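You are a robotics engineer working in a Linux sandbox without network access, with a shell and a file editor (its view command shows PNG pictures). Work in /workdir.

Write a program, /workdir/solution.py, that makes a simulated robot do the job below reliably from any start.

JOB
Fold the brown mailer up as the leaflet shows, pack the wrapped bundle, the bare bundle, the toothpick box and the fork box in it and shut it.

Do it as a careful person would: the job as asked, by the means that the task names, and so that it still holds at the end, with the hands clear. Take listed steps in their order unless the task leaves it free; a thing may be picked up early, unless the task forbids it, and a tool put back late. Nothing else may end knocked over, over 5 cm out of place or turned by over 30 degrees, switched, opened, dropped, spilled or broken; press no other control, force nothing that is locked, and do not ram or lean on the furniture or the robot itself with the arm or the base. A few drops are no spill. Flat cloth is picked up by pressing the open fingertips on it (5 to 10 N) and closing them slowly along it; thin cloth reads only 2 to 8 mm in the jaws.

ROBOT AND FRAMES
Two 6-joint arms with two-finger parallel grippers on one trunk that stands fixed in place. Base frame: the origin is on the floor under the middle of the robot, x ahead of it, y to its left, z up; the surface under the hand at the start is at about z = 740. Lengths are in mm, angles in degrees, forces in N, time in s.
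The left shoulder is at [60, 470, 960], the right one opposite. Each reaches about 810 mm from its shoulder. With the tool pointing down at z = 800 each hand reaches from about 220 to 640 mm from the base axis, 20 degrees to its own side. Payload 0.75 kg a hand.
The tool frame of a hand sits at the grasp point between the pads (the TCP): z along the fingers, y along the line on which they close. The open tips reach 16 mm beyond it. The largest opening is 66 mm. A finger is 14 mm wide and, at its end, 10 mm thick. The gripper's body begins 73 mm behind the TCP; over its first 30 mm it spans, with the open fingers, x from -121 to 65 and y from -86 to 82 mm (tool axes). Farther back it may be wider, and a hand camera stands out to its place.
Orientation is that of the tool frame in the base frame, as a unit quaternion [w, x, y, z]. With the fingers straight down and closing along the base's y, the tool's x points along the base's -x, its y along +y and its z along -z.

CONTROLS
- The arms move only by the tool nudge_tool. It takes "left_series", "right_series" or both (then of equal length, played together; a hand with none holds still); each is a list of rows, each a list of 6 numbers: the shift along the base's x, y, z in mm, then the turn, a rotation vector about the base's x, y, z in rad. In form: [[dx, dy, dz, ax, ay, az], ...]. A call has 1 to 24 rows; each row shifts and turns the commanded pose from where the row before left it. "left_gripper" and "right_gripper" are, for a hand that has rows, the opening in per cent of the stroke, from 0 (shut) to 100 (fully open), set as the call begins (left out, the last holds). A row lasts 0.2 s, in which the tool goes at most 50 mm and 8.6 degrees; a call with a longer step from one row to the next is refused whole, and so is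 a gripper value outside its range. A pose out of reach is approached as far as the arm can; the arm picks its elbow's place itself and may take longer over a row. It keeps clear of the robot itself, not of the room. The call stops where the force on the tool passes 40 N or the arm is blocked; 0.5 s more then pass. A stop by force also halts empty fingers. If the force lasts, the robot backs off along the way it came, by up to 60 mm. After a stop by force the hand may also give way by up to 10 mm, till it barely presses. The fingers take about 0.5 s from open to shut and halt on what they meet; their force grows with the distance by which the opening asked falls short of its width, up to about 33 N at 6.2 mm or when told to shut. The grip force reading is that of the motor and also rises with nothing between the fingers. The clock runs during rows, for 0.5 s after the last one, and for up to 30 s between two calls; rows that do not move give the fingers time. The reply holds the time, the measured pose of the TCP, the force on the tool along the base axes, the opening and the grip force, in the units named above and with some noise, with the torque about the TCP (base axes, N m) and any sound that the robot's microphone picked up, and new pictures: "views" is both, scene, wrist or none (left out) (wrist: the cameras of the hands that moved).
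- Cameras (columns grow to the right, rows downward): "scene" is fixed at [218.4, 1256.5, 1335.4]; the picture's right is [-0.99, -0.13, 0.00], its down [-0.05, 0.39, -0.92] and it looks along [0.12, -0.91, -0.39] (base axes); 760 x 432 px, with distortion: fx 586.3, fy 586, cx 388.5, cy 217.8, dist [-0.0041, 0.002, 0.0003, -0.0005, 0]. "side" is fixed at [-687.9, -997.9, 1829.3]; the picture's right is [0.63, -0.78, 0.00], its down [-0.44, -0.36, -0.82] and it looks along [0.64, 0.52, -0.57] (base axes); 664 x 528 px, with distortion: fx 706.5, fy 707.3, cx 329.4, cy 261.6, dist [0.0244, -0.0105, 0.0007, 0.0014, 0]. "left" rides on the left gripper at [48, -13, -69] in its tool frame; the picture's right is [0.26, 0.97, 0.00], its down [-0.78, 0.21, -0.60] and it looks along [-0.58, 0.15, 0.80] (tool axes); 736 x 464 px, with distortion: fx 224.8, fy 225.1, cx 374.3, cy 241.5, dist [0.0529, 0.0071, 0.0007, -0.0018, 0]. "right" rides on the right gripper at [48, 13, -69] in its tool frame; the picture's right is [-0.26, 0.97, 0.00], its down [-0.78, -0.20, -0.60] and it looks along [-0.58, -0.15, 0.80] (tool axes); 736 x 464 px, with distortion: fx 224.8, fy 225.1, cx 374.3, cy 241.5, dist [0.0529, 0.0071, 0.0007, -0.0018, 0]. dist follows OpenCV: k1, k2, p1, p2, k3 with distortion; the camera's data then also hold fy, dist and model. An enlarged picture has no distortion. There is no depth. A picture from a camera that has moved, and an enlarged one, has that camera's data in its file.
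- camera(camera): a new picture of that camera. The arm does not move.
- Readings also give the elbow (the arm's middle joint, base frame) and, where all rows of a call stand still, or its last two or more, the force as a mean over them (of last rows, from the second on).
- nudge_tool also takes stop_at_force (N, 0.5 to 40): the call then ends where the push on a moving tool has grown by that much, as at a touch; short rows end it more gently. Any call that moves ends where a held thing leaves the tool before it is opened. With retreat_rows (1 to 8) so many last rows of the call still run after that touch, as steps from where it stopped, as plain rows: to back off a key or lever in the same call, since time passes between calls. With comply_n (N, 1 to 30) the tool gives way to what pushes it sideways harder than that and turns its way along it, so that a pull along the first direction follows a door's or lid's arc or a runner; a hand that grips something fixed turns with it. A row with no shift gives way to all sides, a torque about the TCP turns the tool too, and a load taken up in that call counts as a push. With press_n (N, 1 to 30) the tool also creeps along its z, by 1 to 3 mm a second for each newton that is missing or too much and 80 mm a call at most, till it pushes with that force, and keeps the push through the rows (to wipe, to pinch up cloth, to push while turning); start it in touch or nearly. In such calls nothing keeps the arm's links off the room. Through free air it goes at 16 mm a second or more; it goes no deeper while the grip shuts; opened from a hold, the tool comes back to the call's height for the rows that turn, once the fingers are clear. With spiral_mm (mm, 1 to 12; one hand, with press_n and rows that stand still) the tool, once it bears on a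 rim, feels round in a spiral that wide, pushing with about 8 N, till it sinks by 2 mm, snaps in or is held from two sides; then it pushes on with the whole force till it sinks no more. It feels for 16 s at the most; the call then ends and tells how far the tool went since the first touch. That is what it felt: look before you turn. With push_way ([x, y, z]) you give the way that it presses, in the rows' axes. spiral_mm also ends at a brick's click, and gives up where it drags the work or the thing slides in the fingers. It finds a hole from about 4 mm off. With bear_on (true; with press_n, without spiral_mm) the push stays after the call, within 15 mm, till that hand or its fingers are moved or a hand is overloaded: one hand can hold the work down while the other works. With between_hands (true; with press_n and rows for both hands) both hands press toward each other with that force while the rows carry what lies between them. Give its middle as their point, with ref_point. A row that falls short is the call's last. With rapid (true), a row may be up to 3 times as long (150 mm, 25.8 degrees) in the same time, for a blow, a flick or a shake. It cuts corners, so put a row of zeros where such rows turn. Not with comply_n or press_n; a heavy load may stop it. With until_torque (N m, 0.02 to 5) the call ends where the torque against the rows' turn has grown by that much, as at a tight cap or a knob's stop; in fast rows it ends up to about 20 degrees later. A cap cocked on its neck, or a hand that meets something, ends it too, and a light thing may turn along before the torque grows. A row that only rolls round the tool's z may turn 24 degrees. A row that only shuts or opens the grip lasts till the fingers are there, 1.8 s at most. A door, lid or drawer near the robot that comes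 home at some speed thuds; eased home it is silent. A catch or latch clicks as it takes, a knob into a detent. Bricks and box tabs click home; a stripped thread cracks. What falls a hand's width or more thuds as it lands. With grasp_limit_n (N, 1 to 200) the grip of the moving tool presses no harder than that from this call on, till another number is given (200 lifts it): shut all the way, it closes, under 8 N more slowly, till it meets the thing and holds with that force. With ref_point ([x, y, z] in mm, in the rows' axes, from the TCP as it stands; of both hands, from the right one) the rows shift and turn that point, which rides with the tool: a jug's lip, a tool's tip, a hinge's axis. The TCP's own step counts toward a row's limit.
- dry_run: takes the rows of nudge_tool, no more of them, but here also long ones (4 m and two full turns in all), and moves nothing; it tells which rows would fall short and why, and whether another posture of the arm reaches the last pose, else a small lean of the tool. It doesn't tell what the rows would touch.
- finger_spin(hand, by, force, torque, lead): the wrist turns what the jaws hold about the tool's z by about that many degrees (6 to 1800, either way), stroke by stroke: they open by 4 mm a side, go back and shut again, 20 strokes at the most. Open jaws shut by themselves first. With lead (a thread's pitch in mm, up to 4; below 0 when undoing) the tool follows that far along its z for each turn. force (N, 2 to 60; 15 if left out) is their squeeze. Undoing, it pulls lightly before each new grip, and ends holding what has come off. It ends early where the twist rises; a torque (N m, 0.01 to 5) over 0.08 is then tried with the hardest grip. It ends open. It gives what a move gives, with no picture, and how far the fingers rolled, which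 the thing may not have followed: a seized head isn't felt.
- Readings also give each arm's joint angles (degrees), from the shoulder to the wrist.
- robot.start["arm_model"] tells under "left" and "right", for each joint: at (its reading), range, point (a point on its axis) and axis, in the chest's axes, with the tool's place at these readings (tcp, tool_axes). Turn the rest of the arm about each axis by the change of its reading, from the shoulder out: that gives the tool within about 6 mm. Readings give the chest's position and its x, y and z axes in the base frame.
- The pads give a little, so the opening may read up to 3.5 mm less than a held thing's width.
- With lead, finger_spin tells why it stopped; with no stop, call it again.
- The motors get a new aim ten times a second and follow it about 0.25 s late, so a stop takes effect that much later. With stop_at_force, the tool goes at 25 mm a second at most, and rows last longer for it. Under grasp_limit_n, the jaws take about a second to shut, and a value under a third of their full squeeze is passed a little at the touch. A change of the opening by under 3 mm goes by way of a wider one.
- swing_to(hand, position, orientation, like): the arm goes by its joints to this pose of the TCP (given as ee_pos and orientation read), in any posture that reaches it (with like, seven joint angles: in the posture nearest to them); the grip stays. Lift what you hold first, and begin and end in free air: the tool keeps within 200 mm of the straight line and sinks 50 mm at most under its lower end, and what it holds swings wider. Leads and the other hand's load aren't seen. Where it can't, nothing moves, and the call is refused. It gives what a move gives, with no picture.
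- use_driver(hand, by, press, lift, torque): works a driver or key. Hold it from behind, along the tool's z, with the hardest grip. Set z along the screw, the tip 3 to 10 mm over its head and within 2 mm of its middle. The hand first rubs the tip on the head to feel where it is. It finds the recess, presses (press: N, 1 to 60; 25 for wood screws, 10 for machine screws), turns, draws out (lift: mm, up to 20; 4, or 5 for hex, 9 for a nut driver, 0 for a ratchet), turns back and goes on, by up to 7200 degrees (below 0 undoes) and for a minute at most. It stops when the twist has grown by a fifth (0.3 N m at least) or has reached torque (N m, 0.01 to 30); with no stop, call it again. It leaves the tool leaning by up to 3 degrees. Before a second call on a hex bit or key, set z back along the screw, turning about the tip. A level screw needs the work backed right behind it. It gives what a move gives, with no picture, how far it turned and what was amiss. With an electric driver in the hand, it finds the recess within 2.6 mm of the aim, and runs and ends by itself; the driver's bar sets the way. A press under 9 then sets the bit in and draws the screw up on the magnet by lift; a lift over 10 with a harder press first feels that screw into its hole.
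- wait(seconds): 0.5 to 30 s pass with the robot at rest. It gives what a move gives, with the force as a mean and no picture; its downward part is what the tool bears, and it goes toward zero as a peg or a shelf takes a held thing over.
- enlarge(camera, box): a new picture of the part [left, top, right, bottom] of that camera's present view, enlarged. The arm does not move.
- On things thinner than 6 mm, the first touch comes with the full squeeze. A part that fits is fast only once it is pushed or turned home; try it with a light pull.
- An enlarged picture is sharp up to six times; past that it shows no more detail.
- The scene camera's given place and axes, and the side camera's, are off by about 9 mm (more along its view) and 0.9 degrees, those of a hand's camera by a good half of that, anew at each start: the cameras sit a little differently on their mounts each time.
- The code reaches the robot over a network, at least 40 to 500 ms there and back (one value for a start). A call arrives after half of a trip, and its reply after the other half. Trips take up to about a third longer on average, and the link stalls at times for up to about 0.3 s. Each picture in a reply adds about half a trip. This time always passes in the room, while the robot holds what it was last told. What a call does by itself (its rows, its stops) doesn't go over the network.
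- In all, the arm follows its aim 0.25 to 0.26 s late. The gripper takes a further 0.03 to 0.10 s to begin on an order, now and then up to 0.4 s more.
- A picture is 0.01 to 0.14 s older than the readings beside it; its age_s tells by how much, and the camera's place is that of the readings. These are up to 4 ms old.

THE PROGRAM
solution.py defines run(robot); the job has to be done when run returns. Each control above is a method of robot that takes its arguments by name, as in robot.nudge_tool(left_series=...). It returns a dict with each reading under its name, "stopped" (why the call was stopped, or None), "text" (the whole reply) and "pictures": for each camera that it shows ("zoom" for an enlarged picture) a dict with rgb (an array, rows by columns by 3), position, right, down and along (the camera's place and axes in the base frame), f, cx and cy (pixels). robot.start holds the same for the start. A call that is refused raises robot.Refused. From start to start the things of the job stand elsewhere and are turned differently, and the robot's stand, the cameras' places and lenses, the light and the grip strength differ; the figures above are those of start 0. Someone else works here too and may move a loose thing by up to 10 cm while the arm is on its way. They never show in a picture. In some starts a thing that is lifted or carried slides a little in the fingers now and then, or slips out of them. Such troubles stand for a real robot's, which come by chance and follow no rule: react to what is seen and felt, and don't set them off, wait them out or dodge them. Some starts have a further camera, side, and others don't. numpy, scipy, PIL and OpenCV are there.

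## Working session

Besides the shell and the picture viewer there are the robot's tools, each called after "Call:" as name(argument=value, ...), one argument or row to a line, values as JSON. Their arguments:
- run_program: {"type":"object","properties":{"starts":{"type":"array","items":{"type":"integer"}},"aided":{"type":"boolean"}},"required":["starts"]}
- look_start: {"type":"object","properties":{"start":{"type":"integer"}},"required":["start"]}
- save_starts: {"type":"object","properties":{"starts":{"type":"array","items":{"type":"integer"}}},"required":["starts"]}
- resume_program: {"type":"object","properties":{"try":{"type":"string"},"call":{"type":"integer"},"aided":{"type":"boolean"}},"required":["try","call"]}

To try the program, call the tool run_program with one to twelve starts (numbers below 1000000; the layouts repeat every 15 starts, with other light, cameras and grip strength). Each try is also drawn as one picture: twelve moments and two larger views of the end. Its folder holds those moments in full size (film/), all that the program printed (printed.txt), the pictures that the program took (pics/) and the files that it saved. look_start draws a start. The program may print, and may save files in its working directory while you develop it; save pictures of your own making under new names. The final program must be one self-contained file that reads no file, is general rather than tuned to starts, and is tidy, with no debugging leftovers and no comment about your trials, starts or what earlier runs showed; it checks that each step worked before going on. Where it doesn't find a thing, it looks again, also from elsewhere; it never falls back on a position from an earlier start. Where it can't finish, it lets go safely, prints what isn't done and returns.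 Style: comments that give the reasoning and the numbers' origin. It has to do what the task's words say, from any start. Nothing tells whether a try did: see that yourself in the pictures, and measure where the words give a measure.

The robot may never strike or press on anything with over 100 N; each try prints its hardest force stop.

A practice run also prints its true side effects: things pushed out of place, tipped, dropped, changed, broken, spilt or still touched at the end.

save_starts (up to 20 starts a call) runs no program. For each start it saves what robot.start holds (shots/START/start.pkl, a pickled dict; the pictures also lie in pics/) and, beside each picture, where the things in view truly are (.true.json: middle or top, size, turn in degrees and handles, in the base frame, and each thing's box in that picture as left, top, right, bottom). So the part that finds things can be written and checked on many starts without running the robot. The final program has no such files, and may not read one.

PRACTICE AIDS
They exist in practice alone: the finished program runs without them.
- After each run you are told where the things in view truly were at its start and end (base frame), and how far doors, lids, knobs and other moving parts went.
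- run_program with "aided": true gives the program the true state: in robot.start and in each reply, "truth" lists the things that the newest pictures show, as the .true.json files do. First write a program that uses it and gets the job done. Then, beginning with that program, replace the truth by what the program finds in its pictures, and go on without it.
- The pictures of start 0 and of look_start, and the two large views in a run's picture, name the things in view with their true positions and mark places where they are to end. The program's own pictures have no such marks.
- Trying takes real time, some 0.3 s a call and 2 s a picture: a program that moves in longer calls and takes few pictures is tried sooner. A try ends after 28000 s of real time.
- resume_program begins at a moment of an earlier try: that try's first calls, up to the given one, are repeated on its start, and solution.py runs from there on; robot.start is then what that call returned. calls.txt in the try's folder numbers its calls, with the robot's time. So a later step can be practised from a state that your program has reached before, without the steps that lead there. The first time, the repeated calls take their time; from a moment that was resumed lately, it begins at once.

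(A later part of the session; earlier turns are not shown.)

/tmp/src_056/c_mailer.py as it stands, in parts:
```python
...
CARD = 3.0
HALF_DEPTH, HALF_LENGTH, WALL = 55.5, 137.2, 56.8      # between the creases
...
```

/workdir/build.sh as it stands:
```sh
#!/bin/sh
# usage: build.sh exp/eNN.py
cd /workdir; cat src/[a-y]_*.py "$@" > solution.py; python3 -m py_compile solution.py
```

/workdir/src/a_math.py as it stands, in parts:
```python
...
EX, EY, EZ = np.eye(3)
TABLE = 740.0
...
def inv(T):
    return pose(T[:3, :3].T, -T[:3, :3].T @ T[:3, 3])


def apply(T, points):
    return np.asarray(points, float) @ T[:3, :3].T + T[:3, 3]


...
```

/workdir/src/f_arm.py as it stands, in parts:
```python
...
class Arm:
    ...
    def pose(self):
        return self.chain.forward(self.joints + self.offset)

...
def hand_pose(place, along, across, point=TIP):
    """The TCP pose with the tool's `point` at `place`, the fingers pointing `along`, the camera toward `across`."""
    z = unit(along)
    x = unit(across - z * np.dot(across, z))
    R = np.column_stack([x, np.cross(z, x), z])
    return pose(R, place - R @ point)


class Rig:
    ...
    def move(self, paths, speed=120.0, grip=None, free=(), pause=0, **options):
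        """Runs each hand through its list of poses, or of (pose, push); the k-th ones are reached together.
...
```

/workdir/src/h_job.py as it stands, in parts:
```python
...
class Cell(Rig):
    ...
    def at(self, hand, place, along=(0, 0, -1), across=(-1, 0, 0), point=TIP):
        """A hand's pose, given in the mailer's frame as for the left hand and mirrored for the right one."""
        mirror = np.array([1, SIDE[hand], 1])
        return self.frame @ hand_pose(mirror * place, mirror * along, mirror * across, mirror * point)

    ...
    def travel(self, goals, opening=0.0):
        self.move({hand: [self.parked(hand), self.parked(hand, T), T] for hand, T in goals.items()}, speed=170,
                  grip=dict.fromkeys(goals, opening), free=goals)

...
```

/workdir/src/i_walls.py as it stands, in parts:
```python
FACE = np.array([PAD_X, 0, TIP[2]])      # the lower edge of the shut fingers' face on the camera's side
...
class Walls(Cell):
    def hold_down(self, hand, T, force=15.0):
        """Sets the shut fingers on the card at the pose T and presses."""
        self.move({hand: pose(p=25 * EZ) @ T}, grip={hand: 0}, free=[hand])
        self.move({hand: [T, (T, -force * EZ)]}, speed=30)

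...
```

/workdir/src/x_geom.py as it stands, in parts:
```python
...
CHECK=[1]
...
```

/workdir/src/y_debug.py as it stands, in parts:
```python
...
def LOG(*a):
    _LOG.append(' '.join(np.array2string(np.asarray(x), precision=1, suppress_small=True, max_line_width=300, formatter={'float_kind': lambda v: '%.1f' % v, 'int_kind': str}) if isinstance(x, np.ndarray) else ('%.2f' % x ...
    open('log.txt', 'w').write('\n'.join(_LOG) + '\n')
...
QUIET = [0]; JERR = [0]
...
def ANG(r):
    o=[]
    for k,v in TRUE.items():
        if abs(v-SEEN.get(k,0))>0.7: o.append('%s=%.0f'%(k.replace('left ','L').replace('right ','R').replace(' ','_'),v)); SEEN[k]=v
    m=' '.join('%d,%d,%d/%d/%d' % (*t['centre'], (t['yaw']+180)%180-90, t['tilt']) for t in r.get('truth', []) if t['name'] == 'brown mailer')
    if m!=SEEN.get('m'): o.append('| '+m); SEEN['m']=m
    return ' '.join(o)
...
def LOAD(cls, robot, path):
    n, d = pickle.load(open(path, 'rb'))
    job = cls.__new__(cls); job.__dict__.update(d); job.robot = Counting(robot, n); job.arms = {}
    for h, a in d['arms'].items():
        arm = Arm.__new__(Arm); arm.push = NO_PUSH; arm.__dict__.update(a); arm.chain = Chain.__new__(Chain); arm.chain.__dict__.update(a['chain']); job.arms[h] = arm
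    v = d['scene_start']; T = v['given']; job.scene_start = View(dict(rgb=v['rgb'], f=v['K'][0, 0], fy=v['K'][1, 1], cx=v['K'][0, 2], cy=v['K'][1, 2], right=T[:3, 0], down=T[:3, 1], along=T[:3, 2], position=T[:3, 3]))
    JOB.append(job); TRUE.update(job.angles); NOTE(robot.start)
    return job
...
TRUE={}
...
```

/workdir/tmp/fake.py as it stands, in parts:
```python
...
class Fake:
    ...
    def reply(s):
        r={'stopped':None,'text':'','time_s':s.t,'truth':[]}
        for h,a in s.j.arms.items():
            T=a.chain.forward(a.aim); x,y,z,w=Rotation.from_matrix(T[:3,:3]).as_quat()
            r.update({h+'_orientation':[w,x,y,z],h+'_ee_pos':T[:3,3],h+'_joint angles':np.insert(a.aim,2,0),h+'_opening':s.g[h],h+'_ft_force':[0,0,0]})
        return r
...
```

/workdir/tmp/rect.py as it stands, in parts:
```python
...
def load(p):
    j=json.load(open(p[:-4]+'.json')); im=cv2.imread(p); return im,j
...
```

```bash
cd /workdir; cat src/k_pack.py src/l_lid.py; cat tmp/t_look.py; cat tmp/v_shot.py
```

```text
# ---------------------------------------------------------------------------
# Packing
# ---------------------------------------------------------------------------
# For each thing: where its middle ends (X, Y), the level it lies on, and how far the hand leans back to keep
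# its rail off the upright lid. The bundles lie side by side and the boxes across them, clear of tuck and wings.
PLACES = ((33, 0, CARD, 30), (-2, 0, CARD, 13), (15, 58, CARD + 20, 22), (15, -45, CARD + 20, 22))
CARRY = 80.0                             # the height of a carried thing's middle; the walls end at 60


class Packer(Sides):
    def seek(self, thing):
        """Looks down on the table, first on the thing's own side and then from other places."""
        for x, y in ((390, 370), (310, 300), (470, 440), (330, 520)):
            for hand in (thing.hand, other(thing.hand)):
                self.move({hand: hand_pose((x, SIDE[hand] * y, TABLE + 235), -EZ, -EX)}, speed=170, grip={hand: OPEN}, free=[hand])
                T, quality = find_thing(thing, self.hand_view(hand), TABLE)
                LOG("seek", thing.name, hand, quality, THING_ERR(self, thing, T))
                if quality > 0.45:
                    return T
        raise Trouble(f"the {thing.name} is nowhere to be seen")

    def grasp(self, thing, T):
        """The hand across the thing's middle, its camera toward the robot. Far out it leans back to reach."""
        way = T[:3, 0] * np.sign(T[0, 0])
        lean = np.radians(np.interp(T[0, 3], (400, 600), (0, 18)))
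        return hand_pose(T[:3, 3] - (7 - PAD_X * np.sin(lean)) * EZ, np.tan(lean) * way - EZ, -way), way

    def pick(self, hand, thing, T):
        """Comes down on the thing in two steps, with a look at each. Returns its pose in the tool frame."""
        step = 0
        for _ in range(6):
            G, way = self.grasp(thing, T)
            back, up = ((min(60, T[0, 3] - 290), 105), (0, 38))[step]
            self.move({hand: pose(p=up * EZ - back * way) @ G}, grip={hand: thing.size[1] + 22}, free=[hand], pause=1)
            seen, quality = find_thing(thing, self.hand_view(hand), TABLE, T)
            LOG(" look", step, quality, THING_ERR(self, thing, seen))
            if quality < 0.55:
                return None
            moved, T = np.linalg.norm(seen[:3, 3] - T[:3, 3]), seen
            step = step + 1 if moved < (30, 8)[step] else 0
            if step == 2:
                break
        else:
            return None
        G = self.grasp(thing, T)[0]
        self.move({hand: [pose(p=22 * EZ) @ G, G]}, speed=50)
        self.set_grip(hand, 0)
        held = inv(self.arms[hand].pose) @ T
        if abs(self.arms[hand].opening - thing.size[1] + 1.5) > 3.5:
            self.set_grip(hand, thing.size[1] + 22)
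            return None
        return held

    def in_jaws(self, hand, thing, held):
        """The thing's pose in the tool frame, measured anew: it may have slid."""
        view, tool = self.hand_view(hand), self.arms[hand].pose
        match = Match(thing, [view], [tool @ held], 18)
        T = match.refine(tool @ held, IN_JAWS)
        LOG(" in jaws", match.quality(T), (inv(tool) @ T)[:3, 3], np.degrees(untwist(inv(tool @ held) @ T)[4]), THING_ERR(self, thing, T))
        return inv(tool) @ T if match.quality(T) > 0.55 else held

    def carrying(self, hand, held, x, y, z, lean):
        """The hand's pose that puts the thing along the mailer's Y with its middle there, camera outward."""
        level = pose(self.at(hand, (0, 0, 0), (np.tan(np.radians(lean)), 0, -1), EY)[:3, :3], apply(self.frame, (x, y, z)))
        return level @ pose(np.diag(np.sign(np.diag(held)[:3]))) @ inv(held)

    def put(self, hand, thing, held, place):
        x, y, level, lean = place
        s, c = np.sin(np.radians(lean)), np.cos(np.radians(lean))
        width, height = thing.size[1:] / 2
        up = pose(p=(CARRY - height) * EZ) @ self.arms[hand].goal
        self.move({hand: up}, speed=80)
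        outward = max(0, 275 - abs(apply(inv(self.frame), tip_of(up))[1])) * SIDE[hand] * self.frame[:3, 1]
        self.move({hand: [pose(p=outward) @ up, self.carrying(hand, held, -25, SIDE[hand] * 275, CARRY, 12),
                          self.carrying(hand, held, -25, y, CARRY, 12)]}, speed=130, free=[hand])
        held = self.in_jaws(hand, thing, held)
        # The thing comes down on its near edge and tips flat from there when the jaws open.
        low = (x - width + width * c - height * s, y, level + width * s + height * c + 2)
        self.move({hand: [self.carrying(hand, held, -25, y, CARRY, 12),
                          self.carrying(hand, held, low[0] - 6, y, low[2] + 8, lean - 3), self.carrying(hand, held, *low, lean)]}, speed=60)
        aim = self.carrying(hand, held, x, y, level + height, 0) @ held
        self.set_grip(hand, thing.size[1] + 6)
        self.move({hand: self.back_off(hand, 25)}, speed=40)
        self.move({hand: self.at(hand, (-30, 45 + SIDE[hand] * y, 115), (0.2, 0, -1), EY)})
        T, quality = find_thing(thing, self.hand_view(hand), TABLE + level, aim)
        LOG(" placed", quality, None if T is None else (inv(self.frame) @ T)[:3, 3], THING_ERR(self, thing, T))

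    def pack(self, thing, place):
        for attempt in range(4):
            LOG("STEP", thing.name, "t=%.0f" % self.reply["time_s"])
            self.park(*HANDS)
            T = self.seek(thing)
            hand = "left" if T[1, 3] > self.frame[1, 3] else "right"
            try:
                held = self.pick(hand, thing, T)
                if held is None:
                    self.move({hand: pose(p=60 * EZ) @ self.arms[hand].goal})
                    continue
                self.put(hand, thing, held, place)
                self.park(hand)
                return
            except Halt as halt:
                LOG("HALT", halt, apply(inv(self.frame), tip_of(self.arms[hand].pose)), THING_ERR(self, thing, None))
                SAVE(self, "packhalt")
                raise
        raise Trouble(f"the {thing.name} is not packed")


FORK = 42.0
ABOVE = (10, 0, 175), (0.36, -0.15, -1), EX


class Lid(Packer):
    def hold_front(self, hand):
        """Holds the floor down in the strip along the front wall that the packed things leave free."""
        T = self.at(hand, (-35, 0, CARD), (-0.06, -0.2, -1), EX)
        self.travel({hand: self.shifted(T, 0, 0, 85)})
        self.hold_down(hand, T, 22.0)

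    def wing_finger(self, hand, angle, gap=0.0):
        """The shut fingers' end against a wing's outer face, and the push that turns the wing."""
        load = np.interp(angle, (0, 15, 45, 90, 135), (0, 0.6, 0.5, 0.2, -0.6))
        angles = {**self.angles, f"{hand} wing": angle, "lid": self.angles["lid"] + 8 * load,
                  "back": self.angles["back"] + 6 * max(load, 0)}
        wing = panel_poses(self.frame, angles)[f"{hand} wing"]
        R = self.at(hand, (0, 0, 0), (np.interp(angle, (0, 135), (-0.35, 0.4)), -1, -0.3), EZ)[:3, :3]
        stout = np.abs(wing[:3, 2] @ R[:, :2]) @ (PAD_X, PAD_Y)
        place = apply(wing, (176, SIDE[hand] * (WING_Y + 36), -CARD / 2 - stout - gap))
        return pose(R, place - R @ TIP), wing[:3, 2] * np.interp(angle, (0, 15, 90, 135, 150), (0, 4, 3, 4, 6))

    def fold_wing(self, hand, angle):
        rest = self.angles[f"{hand} wing"]
        self.park(hand)
        self.hold_front(other(hand))
        first = self.wing_finger(hand, rest, 14)[0]
        self.move({hand: [pose(p=(0, 0, 40)) @ first @ pose(p=(0, 0, -60)), first]}, grip={hand: 0}, free=[hand])
        self.move({hand: [self.wing_finger(hand, a) for a in steps(rest, angle, 10)]}, speed=40)
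        self.wait(15)
        LOG(hand, "wing", angle, ANG(self.reply))
        self.move({hand: [self.wing_finger(hand, a)[0] for a in steps(angle, 68, 13)]}, speed=50)
        self.move({hand: self.back_off(hand, 60)}, speed=90)
        self.park(hand)
        self.leave_floor(other(hand))

    def fold_wings(self):
        aims = dict.fromkeys(HANDS, 130.0)
        for _ in range(4):
            for hand in ("right", "left"):
                name = f"{hand} wing"
                if self.angles[name] > 81:
                    continue
                LOG("STEP", name, "t=%.0f" % self.reply["time_s"])
                try:
                    self.fold_wing(hand, aims[hand])
                except Halt:
                    self.withdraw()
                self.inspect({name: 86.0, "back": 88.0})
                self.park("right")
                self.travel({"left": self.at("left", *ABOVE)}, OPEN)
                self.look(["left"], {name: self.angles[name]})
                self.move({"left": self.shifted(self.arms["left"].goal, -60, 0, 0)})
                if self.angles[name] > 55:
                    aims[hand] = min(aims[hand] + (88 - self.angles[name]) / 0.6, 155)
                SAVE(self, name.replace(" ", "_"))
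        if min(self.angles[f"{hand} wing"] for hand in HANDS) < 77:
            raise Trouble("could not fold the lid's wings")

    def backstop(self, gap=0.0, up=0.0):
        """The right fingers' end on the table behind the back wall, the hand leaning away from the lid and its wing."""
        return self.at("right", (68 + gap, 103, 6.5 + up), (-0.5, -0.65, -1), (-0.42, -1, 0))

    def set_backstop(self):
        self.travel({"right": self.shifted(self.backstop(20, 15), 0, -70, 30)})
        self.move({"right": self.backstop(14, 15)}, free=["right"])
        self.move({"right": [self.backstop(0, 3), (self.backstop(), -15 * EZ)]}, speed=25)

    def tuck_grip(self, lid, tuck, back=0.0):
        angles = {"lid": lid, "tuck": tuck, "back": max(self.angles["back"], np.interp(lid, (0, 15), (80, 90)))}
        return self.on("left", "tuck", angles, (TUCK_X + 28, 102 + back, 0), -EY, EX)

    def break_lid(self):
        lid, tuck = self.angles["lid"], self.angles["tuck"]
        self.travel({"left": self.tuck_grip(lid, tuck, 45)}, 44)
        self.move({"left": self.tuck_grip(lid, tuck)}, speed=60)
        self.pinch("left")
        self.move({"left": [(self.tuck_grip(lid + s * (16 - lid), tuck + s * (80 - tuck)), -10 * EZ) for s in steps(0, 1, 0.1)]}, speed=50)
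        self.wait(10)
        self.move({"left": [(self.tuck_grip(c, np.interp(c, (25, 54), (80, 60))), -np.interp(c, (16, 40), (10, 5)) * EZ)
                            for c in steps(16, 54, 6)]}, speed=30)
        self.wait(12)
        self.move({"left": [self.tuck_grip(54 - 22 * s, 60 - 14 * s) for s in steps(0, 1, 0.2)]}, speed=50)
        self.set_grip("left", 22)
        self.move({"left": self.tuck_grip(32, 46, 50)}, speed=60)
        self.move({"left": self.at("left", (-50, 240, 190))})

    def fork(self, place, lean, tip):
        """The left hand with its jaws along X and its wrist toward the robot; `tip` is a point between the fingers'
        ends, in mm from their middle toward the lid."""
        return self.at("left", place, (np.tan(np.radians(lean)), -0.15, -1), EY, TIP + tip * EY)

    def on_tuck(self, hinge, lid, tuck, lean, down):
        """The near finger's end on the tuck's outer face, and its push. Lid and tuck are given by their
        directions, counted from the mailer's X over the top."""
        def way(angle):
            return np.array([np.cos(np.radians(angle)), 0, np.sin(np.radians(angle))])
        proud = CARD / 2 + PAD_Y * max(0, np.sin(np.radians(180 + lean - tuck)))
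        place = hinge + (TUCK_X - LID_X) * way(lid) + 23 * way(tuck) - proud * way(tuck + 90)
        return self.fork(place, lean, -FORK / 2), self.frame[:3, :3] @ (7 * way(tuck + 90) + down * way(tuck))

    def close_lid(self):
        way, stop = self.frame[:3, 0], self.arms["right"].goal
        lid = self.angles["back"] + self.angles["lid"]
        tuck = lid + self.angles["tuck"]
        free = np.array([HALF_DEPTH + WALL * np.cos(np.radians(self.angles["back"])), -98, WALL + 1])
        hinge = np.array([apply(inv(self.frame), tip_of(stop))[0] - 9.5, -98, WALL + 1])
        first = self.on_tuck(free, lid, tuck, 20, 0)[0]
        self.move({"left": [self.at("left", (-50, 230, 220), across=EY), pose(p=35 * EZ) @ first]}, speed=170, grip={"left": FORK}, free=["left"])
        self.move({"left": pose(p=4 * EZ) @ first}, speed=40)
        stages = [(free + s * (hinge - free), lid + s * (max(lid, 142) - lid), tuck + s * (240 - tuck), 20 - 8 * s, 2) for s in steps(0, 1, 0.25)]
        stages += [(hinge, a, a + 110, a - 143, down) for a, down in ((146, 4), (151, 6), (157, 6), (163, 6))]
        for k, stage in enumerate(stages):
            T, push = self.on_tuck(*stage)
            self.move({"left": (T, push), "right": (stop, -15 * EZ - way * max(0, 0.8 * push @ way))}, speed=25)
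            LOG(np.array(stage[1:]), "err", (tip_of(self.arms["left"].pose) - tip_of(T)) @ self.frame[:3, :3], ANG(self.reply))
        if not self.look([], {"lid": 70.0, "tuck": 110.0}) or self.angles["lid"] + self.angles["tuck"] < 165:
            raise Halt("the tuck is not inside the front wall")
        far = apply(inv(self.frame) @ T, TIP + FORK / 2 * EY)
        self.move({"left": (self.fork(far, 0, FORK / 2), 2 * way - 4 * EZ), "right": (stop, -15 * EZ)}, speed=25)
        LOG("eased", ANG(self.reply))
        self.move({"left": [(self.fork((far[0] - 3, -98, z), 0, FORK / 2), -force * EZ) for z, force in ((far[2] - 2, 4), (60, 7), (58, 16))]},
                  speed=20, grip={"left": 60})
        LOG("err", (tip_of(self.arms["left"].pose) - tip_of(self.arms["left"].goal)) @ self.frame[:3, :3], ANG(self.reply))
        self.wait(30)
        T = self.arms["left"].goal
        self.move({"left": [T, pose(p=50 * EZ) @ T], "right": [stop, self.shifted(stop, 8, -40, 25)]}, speed=30)
        self.move({"right": self.shifted(stop, 8, -130, 90)})
        self.park(*HANDS)

    def shut(self):
        self.park("left")
        self.set_backstop()
        if self.angles["lid"] < 25 or self.angles["tuck"] < 35:
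            self.break_lid()
            if not self.look(["left"], {"lid": 32.0, "tuck": 45.0}) or self.angles["lid"] < 20:
                raise Halt("the lid has not stayed bent")
            SAVE(self, "broken")
        self.close_lid()
exec(open('/workdir/tmp/util.py').read())
for p in sorted(sum([glob.glob('/workdir/runs/%s*/shot_[0-9][0-9][0-9].pkl'%a) for a in sys.argv[1:]],[])):
    d=load_shot(p); V=d['V']
    if 'tframe' not in d: continue
    ta=d['tangles']; tm=Silhouette(V,d['tframe']).misfit((d['tframe'],ta))
    t=time.time(); (f,an),mis=find_mailer(V,d['states'],d['loose']); e=inv(d['tframe'])@f
    print(p[14:-4].replace('start','').replace('shot_',''),'%.3f %.3f'%(tm,mis),e[:2,3].round(1),'%.1f'%yaw_of(e),' '.join('%s=%.0f/%.0f'%(brief(k),an[k],ta[k]) for k in an if abs(an[k]-ta[k])>2.5),'%.0fs'%(time.time()-t))
exec(open('/workdir/tmp/util.py').read())
ims=[]
for a in sys.argv[1:]:
    r,n=a.split(':'); d=load_shot(glob.glob('/workdir/runs/%s/shot_%03d.pkl'%(r.replace('_','_start'),int(n)))[0]); V=d['V']; P=[v.pose for v in V]
    S=Silhouette(V,d['states'][0][0]); T=(d['tframe'],d['tangles']); print(a,'truth misfit %.3f'%S.misfit(T))
    st,mis=find_mailer(V,d['states'],d['loose']); print(mis,{k:round(v) for k,v in st[1].items() if abs(v-d['tangles'][k])>3})
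    for v,p,(m,_) in zip(V,P,S.maps):
        im=drawst(v,st,col=(0,0,255)); v.pose=p; im=drawst(v,T,im=im)
        ims.append(im)
tile(ims,2 if len(ims)<=6 else 3,'/workdir/tmp/p.png',736 if len(ims)<=6 else 520)
```

```bash
cd /workdir; for s in 201 202 207; do echo == $s; cat runs/073_start$s/log.txt | cut -c1-220; done; cat src/e_fit.py src/b_kin.py
```

```text
== 201
survey 12 [2.1 1.3 1.4 1.5 1.5 1.9 1.8 1.4 2.7 1.3 2.4 1.8] [373.6 -13.6] 11.70 [-0.3 0.5 -0.3 -1.2 0.3 2.3] [0.2 0.3 -0.3 -0.3 -0.9 -2.8] [-1.9 3.3 -9.1 -0.4 -0.5 0.3]
bias [3.6 1.6] 0.39
CK 19 real 45
STEP line up the mailer t=26
LOOK #28 0.002 [386.0 -3.2] -0.2 err [0.4 0.2] -0.3 | | 382,-5,742/0/0
CK 28 real 66
STEP fold the front and back walls t=44
lift -0.58 1.08 2.38 front=3 back=10 | 387,-4,751/0/10
lift -0.58 1.08 4.57 front=6 back=21 lid=1 | 391,-4,763/0/22
LOOK #54 0.093 [390.4 0.5] 0.4 back=33/33 rock=34/-99 | front=1 back=33 | 396,-4,772/0/33
pinch 2.80 front=26 back=28 Louter=1 | 392,-4,768/0/28
LOOK #69 0.125 [362.2 3.9] 4.0 err [-0.9 4.7] -0.2 front=80/77 back=28/31 | front=77 back=31 | 360,-2,744/4/2
HALT the lid is not where it can be gripped
LOOK #78 0.042 [339.4 -17.9] 0.5 front=69/66 back=31/31 | Rfront_ear=1 front=66 | 344,-20,770/0/31
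CK 78 real 304
STEP fold the front and back walls t=237
LOOK #86 0.166 [339.9 -10.0] 0.4 err [0.9 8.6] -0.1 front=66/66 back=27/30 | lid=-0 | 335,-20,741/0/0
HALT the lid is not where it can be gripped
LOOK #97 0.208 [374.9 -13.3] 0.8 front=49/66 back=5/30 | | 344,-20,770/0/31
LOOK #101 0.023 [341.0 -18.5] 0.5 front=58/66 back=30/30 | 
CK 101 real 393
STEP fold the front and back walls t=318
LOOK #108 0.003 [339.9 -17.6] 0.5 front=60/66 back=31/31 rock=31/-99 | | 344,-20,771/0/31
pinch 2.50 front=61 back=29 | 344,-20,769/0/30
LOOK #123 0.187 [367.3 -10.5] 3.2 err [3.8 8.8] -1.2 front=78/79 back=26/30 | front=79 back=30 | 361,-21,744/4/1
HALT the lid is not where it can be gripped
LOOK #133 0.042 [341.4 -33.7] 0.4 front=66/67 back=30/30 | front=67 Louter=0 | 344,-36,769/0/30
CK 133 real 544
TROUBLE could not fold the front and back walls
SNAP 1 trouble  L [0.1 4.0 -3.4] op65.9 R [1.1 0.1 -0.3] op65.7
== 202
survey 11 [1.3 1.0 1.2 0.7 1.2 1.4 2.3 1.3 1.3 1.1 1.1] [417.5 3.3] 0.65 [-0.6 0.2 -0.4 0.5 -1.0 2.4] [-1.2 -0.3 0.1 4.0 -2.5 0.8] [6.3 8.0 -2.0 -0.2 -0.1 -0.4]
bias [8.3 2.5] 0.13
CK 19 real 43
STEP line up the mailer t=24
LOOK #28 0.003 [383.8 12.9] 0.0 err [-0.1 -0.2] 0.1 | | 376,11,742/0/0
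CK 28 real 64
STEP fold the front and back walls t=42
lift -0.12 1.07 21.44 front=1 | 377,13,742/0/0
lift -0.55 0.45 21.32 
lift -2.40 0.25 22.41 | 376,13,742/0/0
lift -2.35 -0.04 1.23 front=3 back=9 | 378,12,751/0/9
lift -2.35 -0.04 3.60 front=6 back=20 lid=2 | 381,12,764/0/22
LOOK #72 0.120 [386.3 15.7] 0.8 back=25/34 rock=25/-99 | front=1 back=34 lid=1 | 387,12,773/0/34
HALT the front edge has not stayed up
LOOK #81 0.094 [385.9 14.2] 0.5 front=9/1 back=31/34 | 
CK 81 real 222
STEP fold the front and back walls t=178
LOOK #88 0.117 [387.7 13.6] 0.9 front=9/1 back=24/33 rock=25/-99 | | 388,10,773/0/34
HALT the front edge has not stayed up
LOOK #97 0.130 [387.7 12.2] 0.6 front=22/1 back=26/33 | | 389,10,773/0/34
LOOK #101 0.052 [387.3 12.0] 0.6 front=11/1 back=30/33 | 
CK 101 real 305
STEP fold the front and back walls t=242
LOOK #108 0.120 [388.5 13.1] 0.9 front=11/1 back=24/33 rock=25/-99 | | 389,9,773/0/34
HALT the front edge has not stayed up
LOOK #117 0.096 [388.6 12.2] 0.5 front=0/1 back=33/33 | 
CK 117 real 364
TROUBLE could not fold the front and back walls
SNAP 1 trouble  L [-2.4 2.3 -3.2] op65.9 R [0.7 -1.4 0.0] op65.7
== 207
survey 12 [1.0 1.9 1.2 1.1 2.0 1.2 1.6 1.7 2.0 3.0 2.1 1.5] [353.6 30.5] -15.26 [-0.2 0.1 -0.2 0.7 0.8 -0.9] [0.8 0.5 -0.3 -2.9 0.6 1.6] [2.7 -1.3 -10.6 0.3 -0.8 -0.4]
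bias [-1.2 -1.9] -0.10
CK 19 real 46
STEP line up the mailer t=31
LOOK #28 0.003 [363.8 25.1] -9.7 err [1.2 0.0] 0.1 | | 364,27,742/-10/0
CK 28 real 70
STEP line up the mailer t=52
LOOK #37 0.003 [382.0 29.8] -0.1 err [0.7 -0.0] 0.2 | | 383,32,742/0/0
CK 37 real 90
STEP fold the front and back walls t=70
lift -1.93 -0.14 1.44 front=2 back=8 | 386,33,750/0/9
lift -1.93 -0.14 5.18 front=6 back=21 lid=2 | 389,33,764/0/22
LOOK #63 0.147 [382.9 33.1] 0.0 back=32/32 rock=32/-99 | front=1 back=32 | 394,33,772/0/33
HALT the front edge has not stayed up
LOOK #72 0.170 [405.2 31.7] -0.2 err [10.3 1.0] 0.2 front=56/1 back=-1/32 | lid=1
LOOK #76 0.070 [384.2 30.6] -0.2 front=16/1 back=28/32 | 
CK 76 real 222
STEP fold the front and back walls t=191
LOOK #92 0.134 [381.7 32.3] 0.1 front=15/1 back=27/35 rock=28/-99 | back=35 | 393,34,774/0/35
HALT the front edge has not stayed up
LOOK #101 0.112 [383.1 31.2] -0.3 front=20/1 back=28/35 | | 394,33,774/0/35
CK 101 real 330
STEP fold the front and back walls t=286
LOOK #108 0.142 [382.6 32.9] -0.4 front=21/1 back=26/34 rock=27/-99 | | 393,33,774/0/35
HALT the front edge has not stayed up
LOOK #117 0.112 [382.8 31.3] -0.3 front=16/1 back=29/34 | 
CK 117 real 387
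TROUBLE could not fold the front and back walls
SNAP 1 trouble  L [-2.2 4.1 -2.5] op66.1 R [0.6 1.0 0.6] op65.6


def lineage(name):
    """The hinges that move a panel."""
    return [] if name == "floor" else lineage(PANELS[name][0]) + [name]


MOVED_BY = np.array([[hinge in lineage(name) for hinge in HINGES] for name in NAMES])


def outline_points(view, poses):
    """Rim points that the model shows against something other than card: panel, place, pixel, outward way."""
    panel = RIM[:, 0].astype(int)
    T = np.array([poses[name] for name in NAMES])[panel]
    mid = np.einsum("nij,nj->ni", T[:, :3, :2], RIM[:, 1:3]) + T[:, :3, 3]
    out = np.einsum("nij,nj->ni", T[:, :3, :2], RIM[:, 3:5])
    face = T[:, :3, 2]
    eye = view.pose[:3, 3]
    # The plane through the eye and the edge touches the card at whichever face lies farther out.
    across = np.cross(np.cross(face, out), mid - eye)
    across *= np.sign((across * out).sum(1, keepdims=True)) / np.linalg.norm(across, axis=1, keepdims=True)
    points = mid + face * np.sign((across * face).sum(1, keepdims=True)) * CARD / 2
    pixels, depth = view.project(points)
    way = (across @ view.pose[:3, :3])[:, :2]
    way /= np.linalg.norm(way, axis=1, keepdims=True) + 1e-9
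    keep = (depth > 25) & view.inside(pixels, 4)
    _, reach = cast(poses, eye, mid - 0.7 * out - eye)
    keep &= reach > 1 - 2.5 / np.maximum(depth, 1)
    behind, _ = cast(poses, eye, view.rays(np.stack([pixels + way * 3, pixels + way * 6])))
    keep &= (behind < 0).all(0)
    return panel[keep], points[keep], pixels[keep], way[keep]


def peak(score, curve):
    """Per row: where the score is highest, refined by a parabola through the curve, and that score."""
    best = np.clip(score.argmax(1), 1, score.shape[1] - 2)
    rows = np.arange(len(best))
    a, b, c = curve[rows, best - 1], curve[rows, best], curve[rows, best + 1]
    return best + np.clip(0.5 * (a - c) / np.minimum(a - 2 * b + c, -1e-6), -1, 1), score[rows, best]


def find_outline(view, pixels, way, span):
    """Along each normal: the offset (px) of the step from warm card to paler ground, and a 0..1 weight."""
    steps = np.arange(-span - 5, span + 6)
    where = pixels[:, None] + way[:, None] * steps[None, :, None]
    warm, light = sample(view.warm, where), sample(view.light, where)
    n = len(steps) - 10

    def band(values, first):
        return sum(values[:, first + k:first + k + n] for k in range(3)) / 3
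    drop = band(warm, 1) - band(warm, 7)
    lit = np.minimum(band(light, 0), band(light, 8)) > view.dark
    slope = warm[:, 4:4 + n] - warm[:, 6:6 + n]
    score = np.where(lit & (drop > 0.18), slope, 0) * (1 - 0.5 * (steps[5:-5] / span) ** 2)
    offset, height = peak(score, slope)
    hidden = ~lit[:, max(0, span - 3):span + 4].any(1) & (height <= 0.04)
    return offset - span, np.where(hidden, -1.0, height > 0.04)


def pull_of(view, points, way):
    """Pixels gained along `way` per mm that each point moves, in the camera's axes; and the points in those axes."""
    c = apply(inv(view.pose), points)
    return np.column_stack([way, -(way * c[:, :2]).sum(1) / c[:, 2]]) * view.K[0, 0] / c[:, 2:], c


class Fit:
    """Fits the mailer's frame, its creases and the cameras' poses to the edges in some pictures.

    Each unknown is tied to its first value by a standard deviation; a crease without one stays as given.
    """

    def __init__(self, views, frame, angles, frame_sd, angle_sd, camera_sd, spans):
        self.views, self.frame, self.angles = views, frame, dict(angles)
        first = [frame, np.array([angles.get(name, 0.0) for name in HINGES])] + [view.pose for view in views]
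        sd = np.concatenate([frame_sd, [angle_sd.get(name, 0) for name in HINGES], *camera_sd])
        stiffness = 1 / np.maximum(sd, 1e-5) ** 2
        for span in spans:
            found = [self.measure(view, span) for view in views]
            for _ in range(3):
                J, miss, weight = self.linearise(found, span)
                now = np.array([self.angles.get(name, 0.0) for name in HINGES])
                drift = np.concatenate([untwist(inv(first[0]) @ self.frame), now - first[1]]
                                       + [untwist(inv(T) @ view.pose) for T, view in zip(first[2:], views)])
                # Wide searches find many wrong edges, so they count for less against the first values.
                self.evidence = J.T @ (J * weight[:, None])
                tie = stiffness * max(1.0, span / 3) ** 2
                step = np.linalg.solve(self.evidence + np.diag(tie), J.T @ (weight * miss) - tie * drift)
                self.frame = self.frame @ twist(step[:6])
                self.angles = dict(zip(HINGES, now + step[6:6 + len(HINGES)]))
                for k, view in enumerate(views):
                    view.pose = view.pose @ twist(step[6 + len(HINGES) + 6 * k:])
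        self.doubt = dict(zip(HINGES, np.sqrt(np.diag(np.linalg.inv(self.evidence + np.diag(stiffness))))[6:]))
        self.panel = np.concatenate([f[0] for f in found])
        self.matched = weight > 0.4
        self.share = self.matched.mean() if len(weight) else 0.0

    def measure(self, view, span):
        poses = panel_poses(self.frame, self.angles)
        panel, points, pixels, way = outline_points(view, poses)
        offset, weight = find_outline(view, pixels, way, span)
        seen = weight >= 0
        T = np.array([inv(poses[name]) for name in NAMES])[panel]
        flat = np.einsum("nij,nj->ni", T[:, :3, :3], points) + T[:, :3, 3]
        return panel[seen], flat[seen], (pixels + way * offset[:, None])[seen], way[seen], weight[seen]

    def linearise(self, found, span):
        poses = panel_poses(self.frame, self.angles)
        stack = np.array([poses[name] for name in NAMES])
        pivots = np.array([apply(poses[name], [*PANELS[name][1], 0]) for name in HINGES])
        axes = np.array([poses[name][:3, :3] @ np.cross([*PANELS[name][2], 0], EZ) for name in HINGES])
        blocks, misses, weights = [], [], []
        for k, (view, (panel, flat, target, way, weight)) in enumerate(zip(self.views, found)):
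            points = np.einsum("nij,nj->ni", stack[panel, :3, :3], flat) + stack[panel, :3, 3]
            miss = ((target - view.project(points)[0]) * way).sum(1)
            pull, c = pull_of(view, points, way)
            world = pull @ view.pose[:3, :3].T
            J = np.zeros((len(panel), 6 + len(HINGES) + 6 * len(self.views)))
            J[:, :3] = world @ self.frame[:3, :3]
            J[:, 3:6] = np.cross(points - self.frame[:3, 3], world) @ self.frame[:3, :3]
            lever = np.cross(points[:, None] - pivots, world[:, None])
            J[:, 6:6 + len(HINGES)] = np.radians((lever * axes).sum(2)) * MOVED_BY[panel]
            J[:, 6 + len(HINGES) + 6 * k:][:, :6] = np.column_stack([-pull, -np.cross(c, pull)])
            blocks.append(J)
            misses.append(miss)
            weights.append(weight / (1 + (miss / (0.3 * span)) ** 2) ** 2)
        return np.concatenate(blocks), np.concatenate(misses), np.concatenate(weights)


def table_tint(view):
    """How warm and how green the bare table looks in this camera. Card is 0.4 warmer, and nothing large is cooler."""
    grid = np.stack(np.meshgrid(np.arange(270, 640, 8.0), np.arange(-450, 500, 8.0), [TABLE]), -1).reshape(-1, 3)
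    pixels, depth = view.project(grid)
    pixels = pixels[view.inside(pixels) & (depth > 20)]
    pixels = pixels[sample(view.light, pixels) > view.dark + 0.3]
    if len(pixels) < 50:
        raise Trouble("a picture does not show the table")
    chroma = np.column_stack([sample(view.warm, pixels), sample(view.green, pixels)])
    return np.median(chroma[chroma[:, 0] < np.percentile(chroma[:, 0], 15) + 0.18], 0)


def find_blank(view):
    """The flat blank's rough frame, as seen from the view's pose, and the share of the picture that agrees."""
    cell, corner = 5.0, np.array([-50.0, -550.0])
    grid = np.stack(np.meshgrid(corner[0] + cell * np.arange(200), corner[1] + cell * np.arange(220), [TABLE]), -1)[:, :, 0]
    pixels, depth = view.project(grid)
    warm = sample(view.warm, pixels) - table_tint(view)[0]
    seen = view.inside(pixels) & (depth > 20) & (sample(view.light, pixels) > view.dark)
    card = (np.where((warm > 0.22) & (warm < 0.65), 1, -1) * seen).astype(np.float32)
    around = np.stack(np.meshgrid(*[cell * np.arange(-62, 63)] * 2), -1)
    best = (-np.inf,)
    for yaw in np.arange(-45.0, 46, 3):
        shape = (panel_at(around @ rot(EZ, yaw)[:2, :2]) >= 0).astype(np.uint8)
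        template = (2.0 * shape - cv2.dilate(shape, np.ones((11, 11), np.uint8))).astype(np.float32)
        _, score, _, at = cv2.minMaxLoc(cv2.matchTemplate(card, template, cv2.TM_CCORR))
        if score > best[0]:
            shown = (np.abs(template) * seen[at[1]:at[1] + 125, at[0]:at[0] + 125]).sum()
            best = (score, on_table(*(corner + cell * (np.array(at) + 62)), yaw), score / max(shown, 2000))
    return best[1], best[2]


def finger_edges():
    """Points on the outline of the open fingers' ends (tool frame), the outline's way there, and the way out."""
    rows = []
    for s in (1, -1):
        for u in np.arange(3.0, 36, 3):
            rows.append([(8.3 + 0.2 * u, s * (OPEN / 2 + 2.3 + 0.434 * u), 16 - u), (0.2, s * 0.434, -1), (1, s * 0.3, 0.3)])
            rows.append([(-1.5 - 0.361 * u, s * (OPEN / 2 + 0.099 * u), 16 - u), (-0.361, s * 0.099, -1), (-1, -s, 0)])
        rows += [[(x, s * OPEN / 2, 16), (1, 0, 0), (0, -s, 1)] for x in (1.0, 3.4, 5.8)]
    return np.array(rows).transpose(1, 0, 2)


MOUNT_SD = spread((3, 3, 6), 0.35)       # the task's "good half" of 9 mm and 0.9 degrees, most along the view


def fit_mount(views, given):
    """Where a hand camera sits in the tool frame, from its open black fingers; also that fit's information."""
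    points, along, outward = finger_edges()
    view, x = views[0], np.zeros(6)
    grey = np.median([v.rgb.astype(np.float32).mean(2) for v in views], 0).astype(np.float32)
    for span in (26, 16, 8, 4, 3):
        mount = given @ twist(x)
        pixels = view.project(points, mount)[0]
        way = (view.project(points + along, mount)[0] - pixels)[:, ::-1] * [1, -1]
        way *= (np.sign(((view.project(points + outward, mount)[0] - pixels) * way).sum(1)) / np.hypot(*way.T))[:, None]
        steps = np.arange(-span - 3, span + 4)
        profile = sample(grey, pixels[:, None] + way[:, None] * steps[None, :, None])
        slope = profile[:, 4:-2] - profile[:, 2:-4]
        offset, height = peak(slope * (profile[:, 6:] > 1.6 * profile[:, :-6]), slope)
        target, seen = pixels + way * (offset - span)[:, None], height > 12

        def misses(x):
            miss = ((view.project(points, given @ twist(x))[0] - target) * way).sum(1)
            return np.concatenate([miss * seen / max(0.7, span / 6), x / MOUNT_SD])
        result = least_squares(misses, x, loss="cauchy", x_scale=MOUNT_SD)
        x = result.x
    if (seen & (np.abs(result.fun[:-6]) < 1.5)).mean() < 0.6:
        raise Trouble("a hand camera does not show its fingertips")
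    return given @ twist(x), result.jac.T @ result.jac


class Chain:
    """An arm's kinematics. The right arm reads as the mirror image of the left one."""

    def __init__(self, start, hand):
        model = start["arm_model"][hand]
        points = np.array(model["point"])
        self.side = SIDE[hand]
        self.shoulder = points[1] + np.round(start["chest position"], -1)
        self.upper = np.linalg.norm(points[3] - points[1])
        self.fore = np.linalg.norm(points[5] - points[3])
        self.hand = np.linalg.norm(model["tcp"] - points[5])
        elbow = points[3] - points[1]
        self.crank = np.degrees(np.arctan2(np.hypot(*elbow[:2]), elbow[2])) - model["at"][1]
        self.range = np.delete(np.array(model["range"]), 2, 0)

    def frames(self, q):
        """The tool's pose, and each joint's axis and a point on it."""
        s = self.side
        R1 = rot(EZ, -s * q[0])
        elbow = self.shoulder + R1 @ rot(EY, q[1] + self.crank) @ EZ * self.upper
        R3 = R1 @ rot(EY, q[1] + q[2])
        wrist = elbow + R3[:, 2] * self.fore
        R4 = R3 @ rot(EZ, -s * q[3])
        R5 = R4 @ rot(EY, q[4])
        R6 = R5 @ rot(EZ, -s * q[5])
        axes = np.array([-s * EZ, R1[:, 1], R1[:, 1], -s * R3[:, 2], R4[:, 1], -s * R5[:, 2]])
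        points = np.array([self.shoulder, self.shoulder, elbow, wrist, wrist, wrist])
        return pose(R6, wrist + R6[:, 2] * self.hand), axes, points

    def forward(self, q):
        return self.frames(q)[0]

    def place_wrist(self, wrist):
        """The first three joints, elbow up, for a place of the wrist."""
        w = wrist - self.shoulder
        d = min(np.linalg.norm(w), self.upper + self.fore - 0.5)
        lean = np.arctan2(np.hypot(w[0], w[1]), w[2])
        a = np.arccos((self.upper ** 2 + d * d - self.fore ** 2) / (2 * self.upper * d))
        b = np.arccos((self.fore ** 2 + d * d - self.upper ** 2) / (2 * self.fore * d))
        q1 = np.degrees(lean - a) - self.crank
        return -self.side * np.degrees(np.arctan2(w[1], w[0])), q1, np.degrees(lean + b) - q1

    def inverse(self, T, flipped=False):
        """The joints for a pose. All planned poses bend the wrist the same way, so it never has to flip."""
        s = self.side
        q0, q1, q2 = self.place_wrist(T[:3, 3] - T[:3, 2] * self.hand)
        M = (rot(EZ, -s * q0) @ rot(EY, q1 + q2)).T @ T[:3, :3]
        roll = -s * np.degrees(np.arctan2(M[1, 2], M[0, 2]))
        bend = np.degrees(np.arccos(np.clip(M[2, 2], -1, 1)))
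        spin = -s * np.degrees(np.arctan2(M[2, 1], -M[2, 0]))
        wrist = (roll + 180, -bend, spin + 180) if flipped else (roll, bend, spin)
        return (np.array([q0, q1, q2, *wrist]) + 180) % 360 - 180

    def between(self, a, b, s):
        """The joints a share s of the way from a to b: the tips go straight and the wrist's joints turn evenly."""
        q = a + s * (b - a)
        tip = (1 - s) * tip_of(self.forward(a)) + s * tip_of(self.forward(b))
        for _ in range(8):
            T, axes, points = self.frames(q)
            miss = tip - tip_of(T)
            if np.linalg.norm(miss) < 0.05:
                break
            J = np.radians(np.cross(axes[:3], tip_of(T) - points[:3])).T
            q[:3] += np.linalg.solve(J.T @ J + 0.05 * np.eye(3), J.T @ miss)
        return q

    def length(self, a, b):
        """The size of a move in mm, by its fastest sixth. A degree counts as 5 mm, much as in a row's limits."""
        poses = [self.forward(self.between(a, b, s)) for s in np.linspace(0, 1, 7)]
        change = np.array([untwist(inv(A) @ B) for A, B in zip(poses, poses[1:])])
        return max(6 * np.linalg.norm(change[:, :3], axis=1).max(),
                   30 * np.degrees(np.linalg.norm(change[:, 3:], axis=1).max()), 3 * np.abs(b - a).max())

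    def margin(self, T):
        """How far a pose is inside the arm's limits: the least of the joints' room in degrees and the reach in mm."""
        q = self.inverse(T)
        reach = self.upper + self.fore - np.linalg.norm(T[:3, 3] - T[:3, 2] * self.hand - self.shoulder)
        return min(reach, (q - self.range[:, 0]).min(), (self.range[:, 1] - q).min())
```

```bash
cd /workdir; cat tmp/util.py; time python3 tmp/t_look.py 073
```

```text
import json, glob, pickle, sys
sys.path.insert(0,'/workdir/tmp')
for _f in sorted(glob.glob('/workdir/src/[a-y]_*.py')): exec(compile(open(_f).read(),_f,'exec'))
np.set_printoptions(precision=2,suppress=True,linewidth=200)
def loadpic(p):
    j=json.load(open(p[:-4]+'.json')); j['rgb']=cv2.imread(p)[...,::-1]; return j
def true_frame(things):
    T={t['name']:t for t in things}
    c=np.array(T['brown mailer']['centre'][:2]); yaw=np.radians(T['brown mailer']['yaw']+90)
    F={'left inner wall':(0,201),'right inner wall':(0,-201),'left outer wall':(0,137.2),'right outer wall':(0,-137.2),'left wall top':(0,194.4),'right wall top':(0,-194.4),'front wall':(-55.5,0),'back wall':(55.5,0),'left front ear':(-84.7,133.8),'right front ear':(-84.7,-133.8),'left back ear':(84.7,133.8),'right back ear':(84.7,-133.8)}
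    A=[(0,0)];B=[c]
    for n,p in F.items():
        if 'brown mailer '+n in T: A.append(p);B.append(T['brown mailer '+n]['pivot'][:2])
    A=np.array(A,float);B=np.array(B,float); a=A-A.mean(0); b=B-B.mean(0)
    yaw=np.arctan2((a[:,0]*b[:,1]-a[:,1]*b[:,0]).sum(),(a*b).sum()); R=rot(EZ,np.degrees(yaw))
    return pose(R,np.append(B.mean(0)-R[:2,:2]@A.mean(0),740))
def draw(view,frame,angles,im=None,col=(0,255,0),scale=1):
    if im is None: im=cv2.resize(np.ascontiguousarray(view.rgb[...,::-1]),None,fx=scale,fy=scale,interpolation=cv2.INTER_CUBIC)
    P=panel_poses(frame,angles)
    for n in NAMES:
        c=np.array(PANELS[n][3],float); pts=np.concatenate([np.linspace(a,b,12) for a,b in zip(c,np.roll(c,-1,0))])
        W=apply(P[n],np.c_[pts,np.zeros(len(pts))]); uv,d=view.project(W)
        k,t=cast(P,view.pose[:3,3],W-view.pose[:3,3]); vis=(t>0.985)&(d>5)
        uv=(uv+0.5)*scale-0.5
        for i in range(len(uv)-1):
            if vis[i] and vis[i+1] and np.abs(uv[i:i+2]).max()<5000: cv2.line(im,tuple(np.round(uv[i]*8).astype(int)),tuple(np.round(uv[i+1]*8).astype(int)),col,1,cv2.LINE_AA,3)
    return im
def tile(ims,cols,path,w=None):
    w=w or ims[0].shape[1]; h=int(ims[0].shape[0]*w/ims[0].shape[1])
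    def fit(m):
        k=min(w/m.shape[1],h/m.shape[0]); m=cv2.resize(m,(int(m.shape[1]*k),int(m.shape[0]*k)),interpolation=cv2.INTER_AREA); o=np.zeros((h,w,3),np.uint8); o[:m.shape[0],:m.shape[1]]=m; return o
    ims=[fit(m) for m in ims]
    while len(ims)%cols: ims.append(np.zeros_like(ims[0]))
    cv2.imwrite(path,np.vstack([np.hstack(ims[i:i+cols]) for i in range(0,len(ims),cols)]))
def load_shot(p):
    d=pickle.load(open(p,'rb')); V=[]
    for v in d['views']:
        K=v['K']; T=v['pose']
        w=View(dict(rgb=cv2.imdecode(v['png'],1),f=K[0,0],fy=K[1,1],cx=K[0,2],cy=K[1,2],right=T[:3,0],down=T[:3,1],along=T[:3,2],position=T[:3,3])); w.tint=v['tint']; V.append(w)
    d['V']=V; d['tangles']={**d['states'][0][1],**{k:v for k,v in d['true'].items() if k in HINGES}}
    m=[t for t in (d['truth'] or []) if t['name']=='brown mailer']
    if m:
        m=m[0]; rock=m['tilt']; d['tangles']['rock']=rock
        if rock>3:
            R=rot(EZ,(m['yaw']+180)%180-90); d['tframe']=d['bias']@pose(R,np.append(m['centre'][:2],740))@pose(p=(-55.5*(1-np.cos(np.radians(rock))),0,0))
        else: d['tframe']=d['bias']@true_pose(d)
    return d
def drawst(v,st,**k): return draw(v,tilted(st[0],st[1]['rock']),st[1],**k)
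073_201/028 0.009 0.002 [0.4 0.2] -0.3  1s
073_201/054 0.005 0.003 [-0.2  2.5] 0.0  1s
073_201/069 0.090 0.041 [-0.8  3.8] -0.2 back=28/31 3s
073_201/078 0.002 0.164 [33.2  1.7] 0.1 front=61/66 back=1/31 rock=7/31 6s
073_201/086 0.030 0.014 [0.3 2.1] 0.1  2s
073_201/097 0.002 0.150 [35.6  6. ] 0.0 front=58/66 back=3/30 rock=9/31 7s
073_201/101 0.013 0.008 [1.3 0.1] 0.1 front=58/66 8s
073_201/108 0.004 0.001 [0.4 1.1] 0.2 front=60/66 1s
073_201/123 0.034 0.022 [0.6 3.5] -0.2 front=75/79 2s
073_201/133 0.004 0.153 [30.9  0.3] -0.1 front=59/67 back=5/30 rock=10/30 7s
073_202/028 0.003 0.002 [-0.1 -0.2] 0.1  1s
073_202/072 0.008 0.014 [0.5 1.6] 0.4 front=-4/1 back=36/34 1s
073_202/081 0.010 0.061 [-0.1 -0.5] 0.4 front=22/1 back=26/34 rock=27/34 6s
073_202/088 0.009 0.009 [0.9 1.3] 0.5 front=7/1 1s
073_202/097 0.014 0.065 [-0.1 -0.3] 0.5 front=23/1 back=25/33 rock=26/34 7s
073_202/101 0.011 0.007 [-0.2 -0. ] 0.5  7s
073_202/108 0.011 0.007 [0.4 1.6] 0.5 front=9/1 back=30/33 rock=31/34 1s
073_202/117 0.013 0.012 [0.5 0.2] 0.4 front=4/1 3s
073_205/028 0.006 0.002 [ 0.4 -0.6] -0.0  1s
073_205/080 0.002 0.002 [-0.2 -0.5] -0.0  3s
073_205/124 0.008 0.013 [1.4 0.7] 0.6 front=-4/1 1s
073_205/139 0.024 0.013 [1.  0.7] 0.0  1s
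073_205/148 0.043 0.131 [25.5  3.1] 0.4 front=76/63 back=2/31 rock=8/28 7s
073_205/156 0.014 0.013 [ 0.  -1.2] 0.1 front=79/63 1s
073_207/028 0.007 0.002 [1.2 0. ] 0.1  1s
073_207/037 0.006 0.003 [ 0.7 -0. ] 0.2  1s
073_207/063 0.017 0.020 [0.6 0.8] 0.0 front=-7/1 back=35/32 1s
073_207/072 0.008 0.166 [18.4 -0.9] -0.0 front=59/1 back=-1/32 rock=0/33 7s
073_207/076 0.011 0.132 [ 2.  -0.9] -0.2 front=41/1 back=10/32 rock=10/33 8s
073_207/092 0.017 0.016 [-0.8  2.1] -0.1 front=10/1 back=32/35 rock=32/35 1s
073_207/101 0.009 0.057 [-0.1  0.2] -0.2 front=19/1 back=29/35 rock=29/35 3s
073_207/108 0.014 0.019 [0.7 1.9] -0.3 front=18/1 back=28/34 rock=29/35 3s
073_207/117 0.010 0.031 [1.1 0.1] -0.2 front=11/1 back=31/34 rock=32/35 3s
real	1m53.081s
user	1m51.246s
sys	0m0.396s
```

```bash
cd /workdir
cat > exp/e100.py <<'E'


def go(robot):
    j=LOAD(Job,robot,'/workdir/runs/073_start205/ck_028.pkl'); QUIET[0]=1; CHECK[0]=0
    self=j; y=j.frame[1,3]
    lift_y, hold = -25 if y > 35 else 25, self.at("left", (103, max(25, 70 - y), CARD))
    self.travel({"left": pose(p=70 * EZ) @ hold, "right": self.at("right", (-125, 110, 110), across=EX)})
    self.hold_down("left", hold, 22)
    self.move({"right": self.at("right", (-130, -lift_y, 50), across=EX)})
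    hand='right'; holder='left'; radius=HALF_DEPTH+112
    way, held = j.frame[:3, 0], self.arms[holder].goal
    press = self.arms[holder].push
    level=[0.0]
    def finger(x,z,lean): return j.frame@pose(p=(HALF_DEPTH,lift_y,0))@hand_pose((x,0,z+level[0]),(np.tan(np.radians(lean)),0,-1),EX,FACE)
    def st(tag):
        T=inv(j.frame)@self.arms[hand].pose; p=apply(T,FACE); b,f=TRUE['back'],TRUE['front']
        rock=[t for t in self.reply['truth'] if t['name']=='brown mailer'][0]
        return '%s x%.1f z%.1f l%.0f h%.1f'%(tag,p[0]+112,p[2]-level[0],np.degrees(np.arctan2(T[0,2],-T[2,2])),167.5*np.sin(np.radians(b))+56.5*np.sin(np.radians(f)))
    def arc(a,force,lean,rise): return {hand:[(finger(-radius*np.cos(np.radians(a)),radius*np.sin(np.radians(a)),lean),force*way+rise*EZ)],holder:[(held,press-0.6*force*way)]}
    for N,lean,down,speed in ((8,-8,1,10),(8,-8,4,10),(14,-8,4,10),(14,-3,4,10),(14,0,4,10),(8,0,4,10),(14,-3,4,40)):
        o=[]
        self.move({hand:[finger(-radius+18,25,0)],holder:[(held,press)]},speed=40,grip={hand:0},free=[hand])
        self.move({hand:[finger(-radius+18,3,0),(finger(-radius+18,3,0),-4*EZ),finger(-radius+18,12,0)]},speed=30)
        self.move({hand:finger(-radius-8,8,lean)},speed=40,free=[hand])
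        self.move({hand: [finger(-radius - 7, 0, lean), (finger(-radius - 7, 0, lean), -3 * EZ)]}, speed=20)
        level[0] = np.clip(apply(self.arms[hand].pose, FACE)[2] - TABLE, -4, 4)
        o.append('N%d lean%d down%d v%d level %.1f'%(N,lean,down,speed,level[0])); o.append(st('dn'))
        self.move({hand: [(finger(-radius, 0, lean), -max(2,down) * EZ)]}, speed=15); o.append(st('at'))
        self.move(arc(0,N,lean,-down),speed=10); o.append(st('N'))
        for a in (1,2.5,5,10):
            self.move(arc(a,N,lean+(a if a>5 else 0),0),speed=speed); o.append(st('a%g'%a))
        self.move(arc(2,N,lean,0),speed=20)
        self.move({hand:[arc(2,0,lean,0)[hand][0],finger(-radius-8,12,0)],holder:[(held,press)]},speed=20); o.append(st('off'))
        LOG(' | '.join(o),ANG(self.reply))
E
./build.sh exp/e100.py; python3 - <<'E'
import pickle
d=pickle.load(open('/workdir/runs/073_start205/shot_124.pkl','rb')); print(d['true'])
E
```

```text
{'right top': -0.0, 'right outer': 0.1, 'right inner': -0.0, 'right front ear': -0.0, 'right back ear': 0.1, 'left front ear': -0.0, 'front': 1.4, 'right wing': 0.2, 'left outer': 0.1, 'left top': -0.0, 'left inner': -0.0, 'left back ear': 0.1, 'left wing': 0.3, 'back': 33.6, 'lid': 1.1, 'tuck': -0.0}
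```

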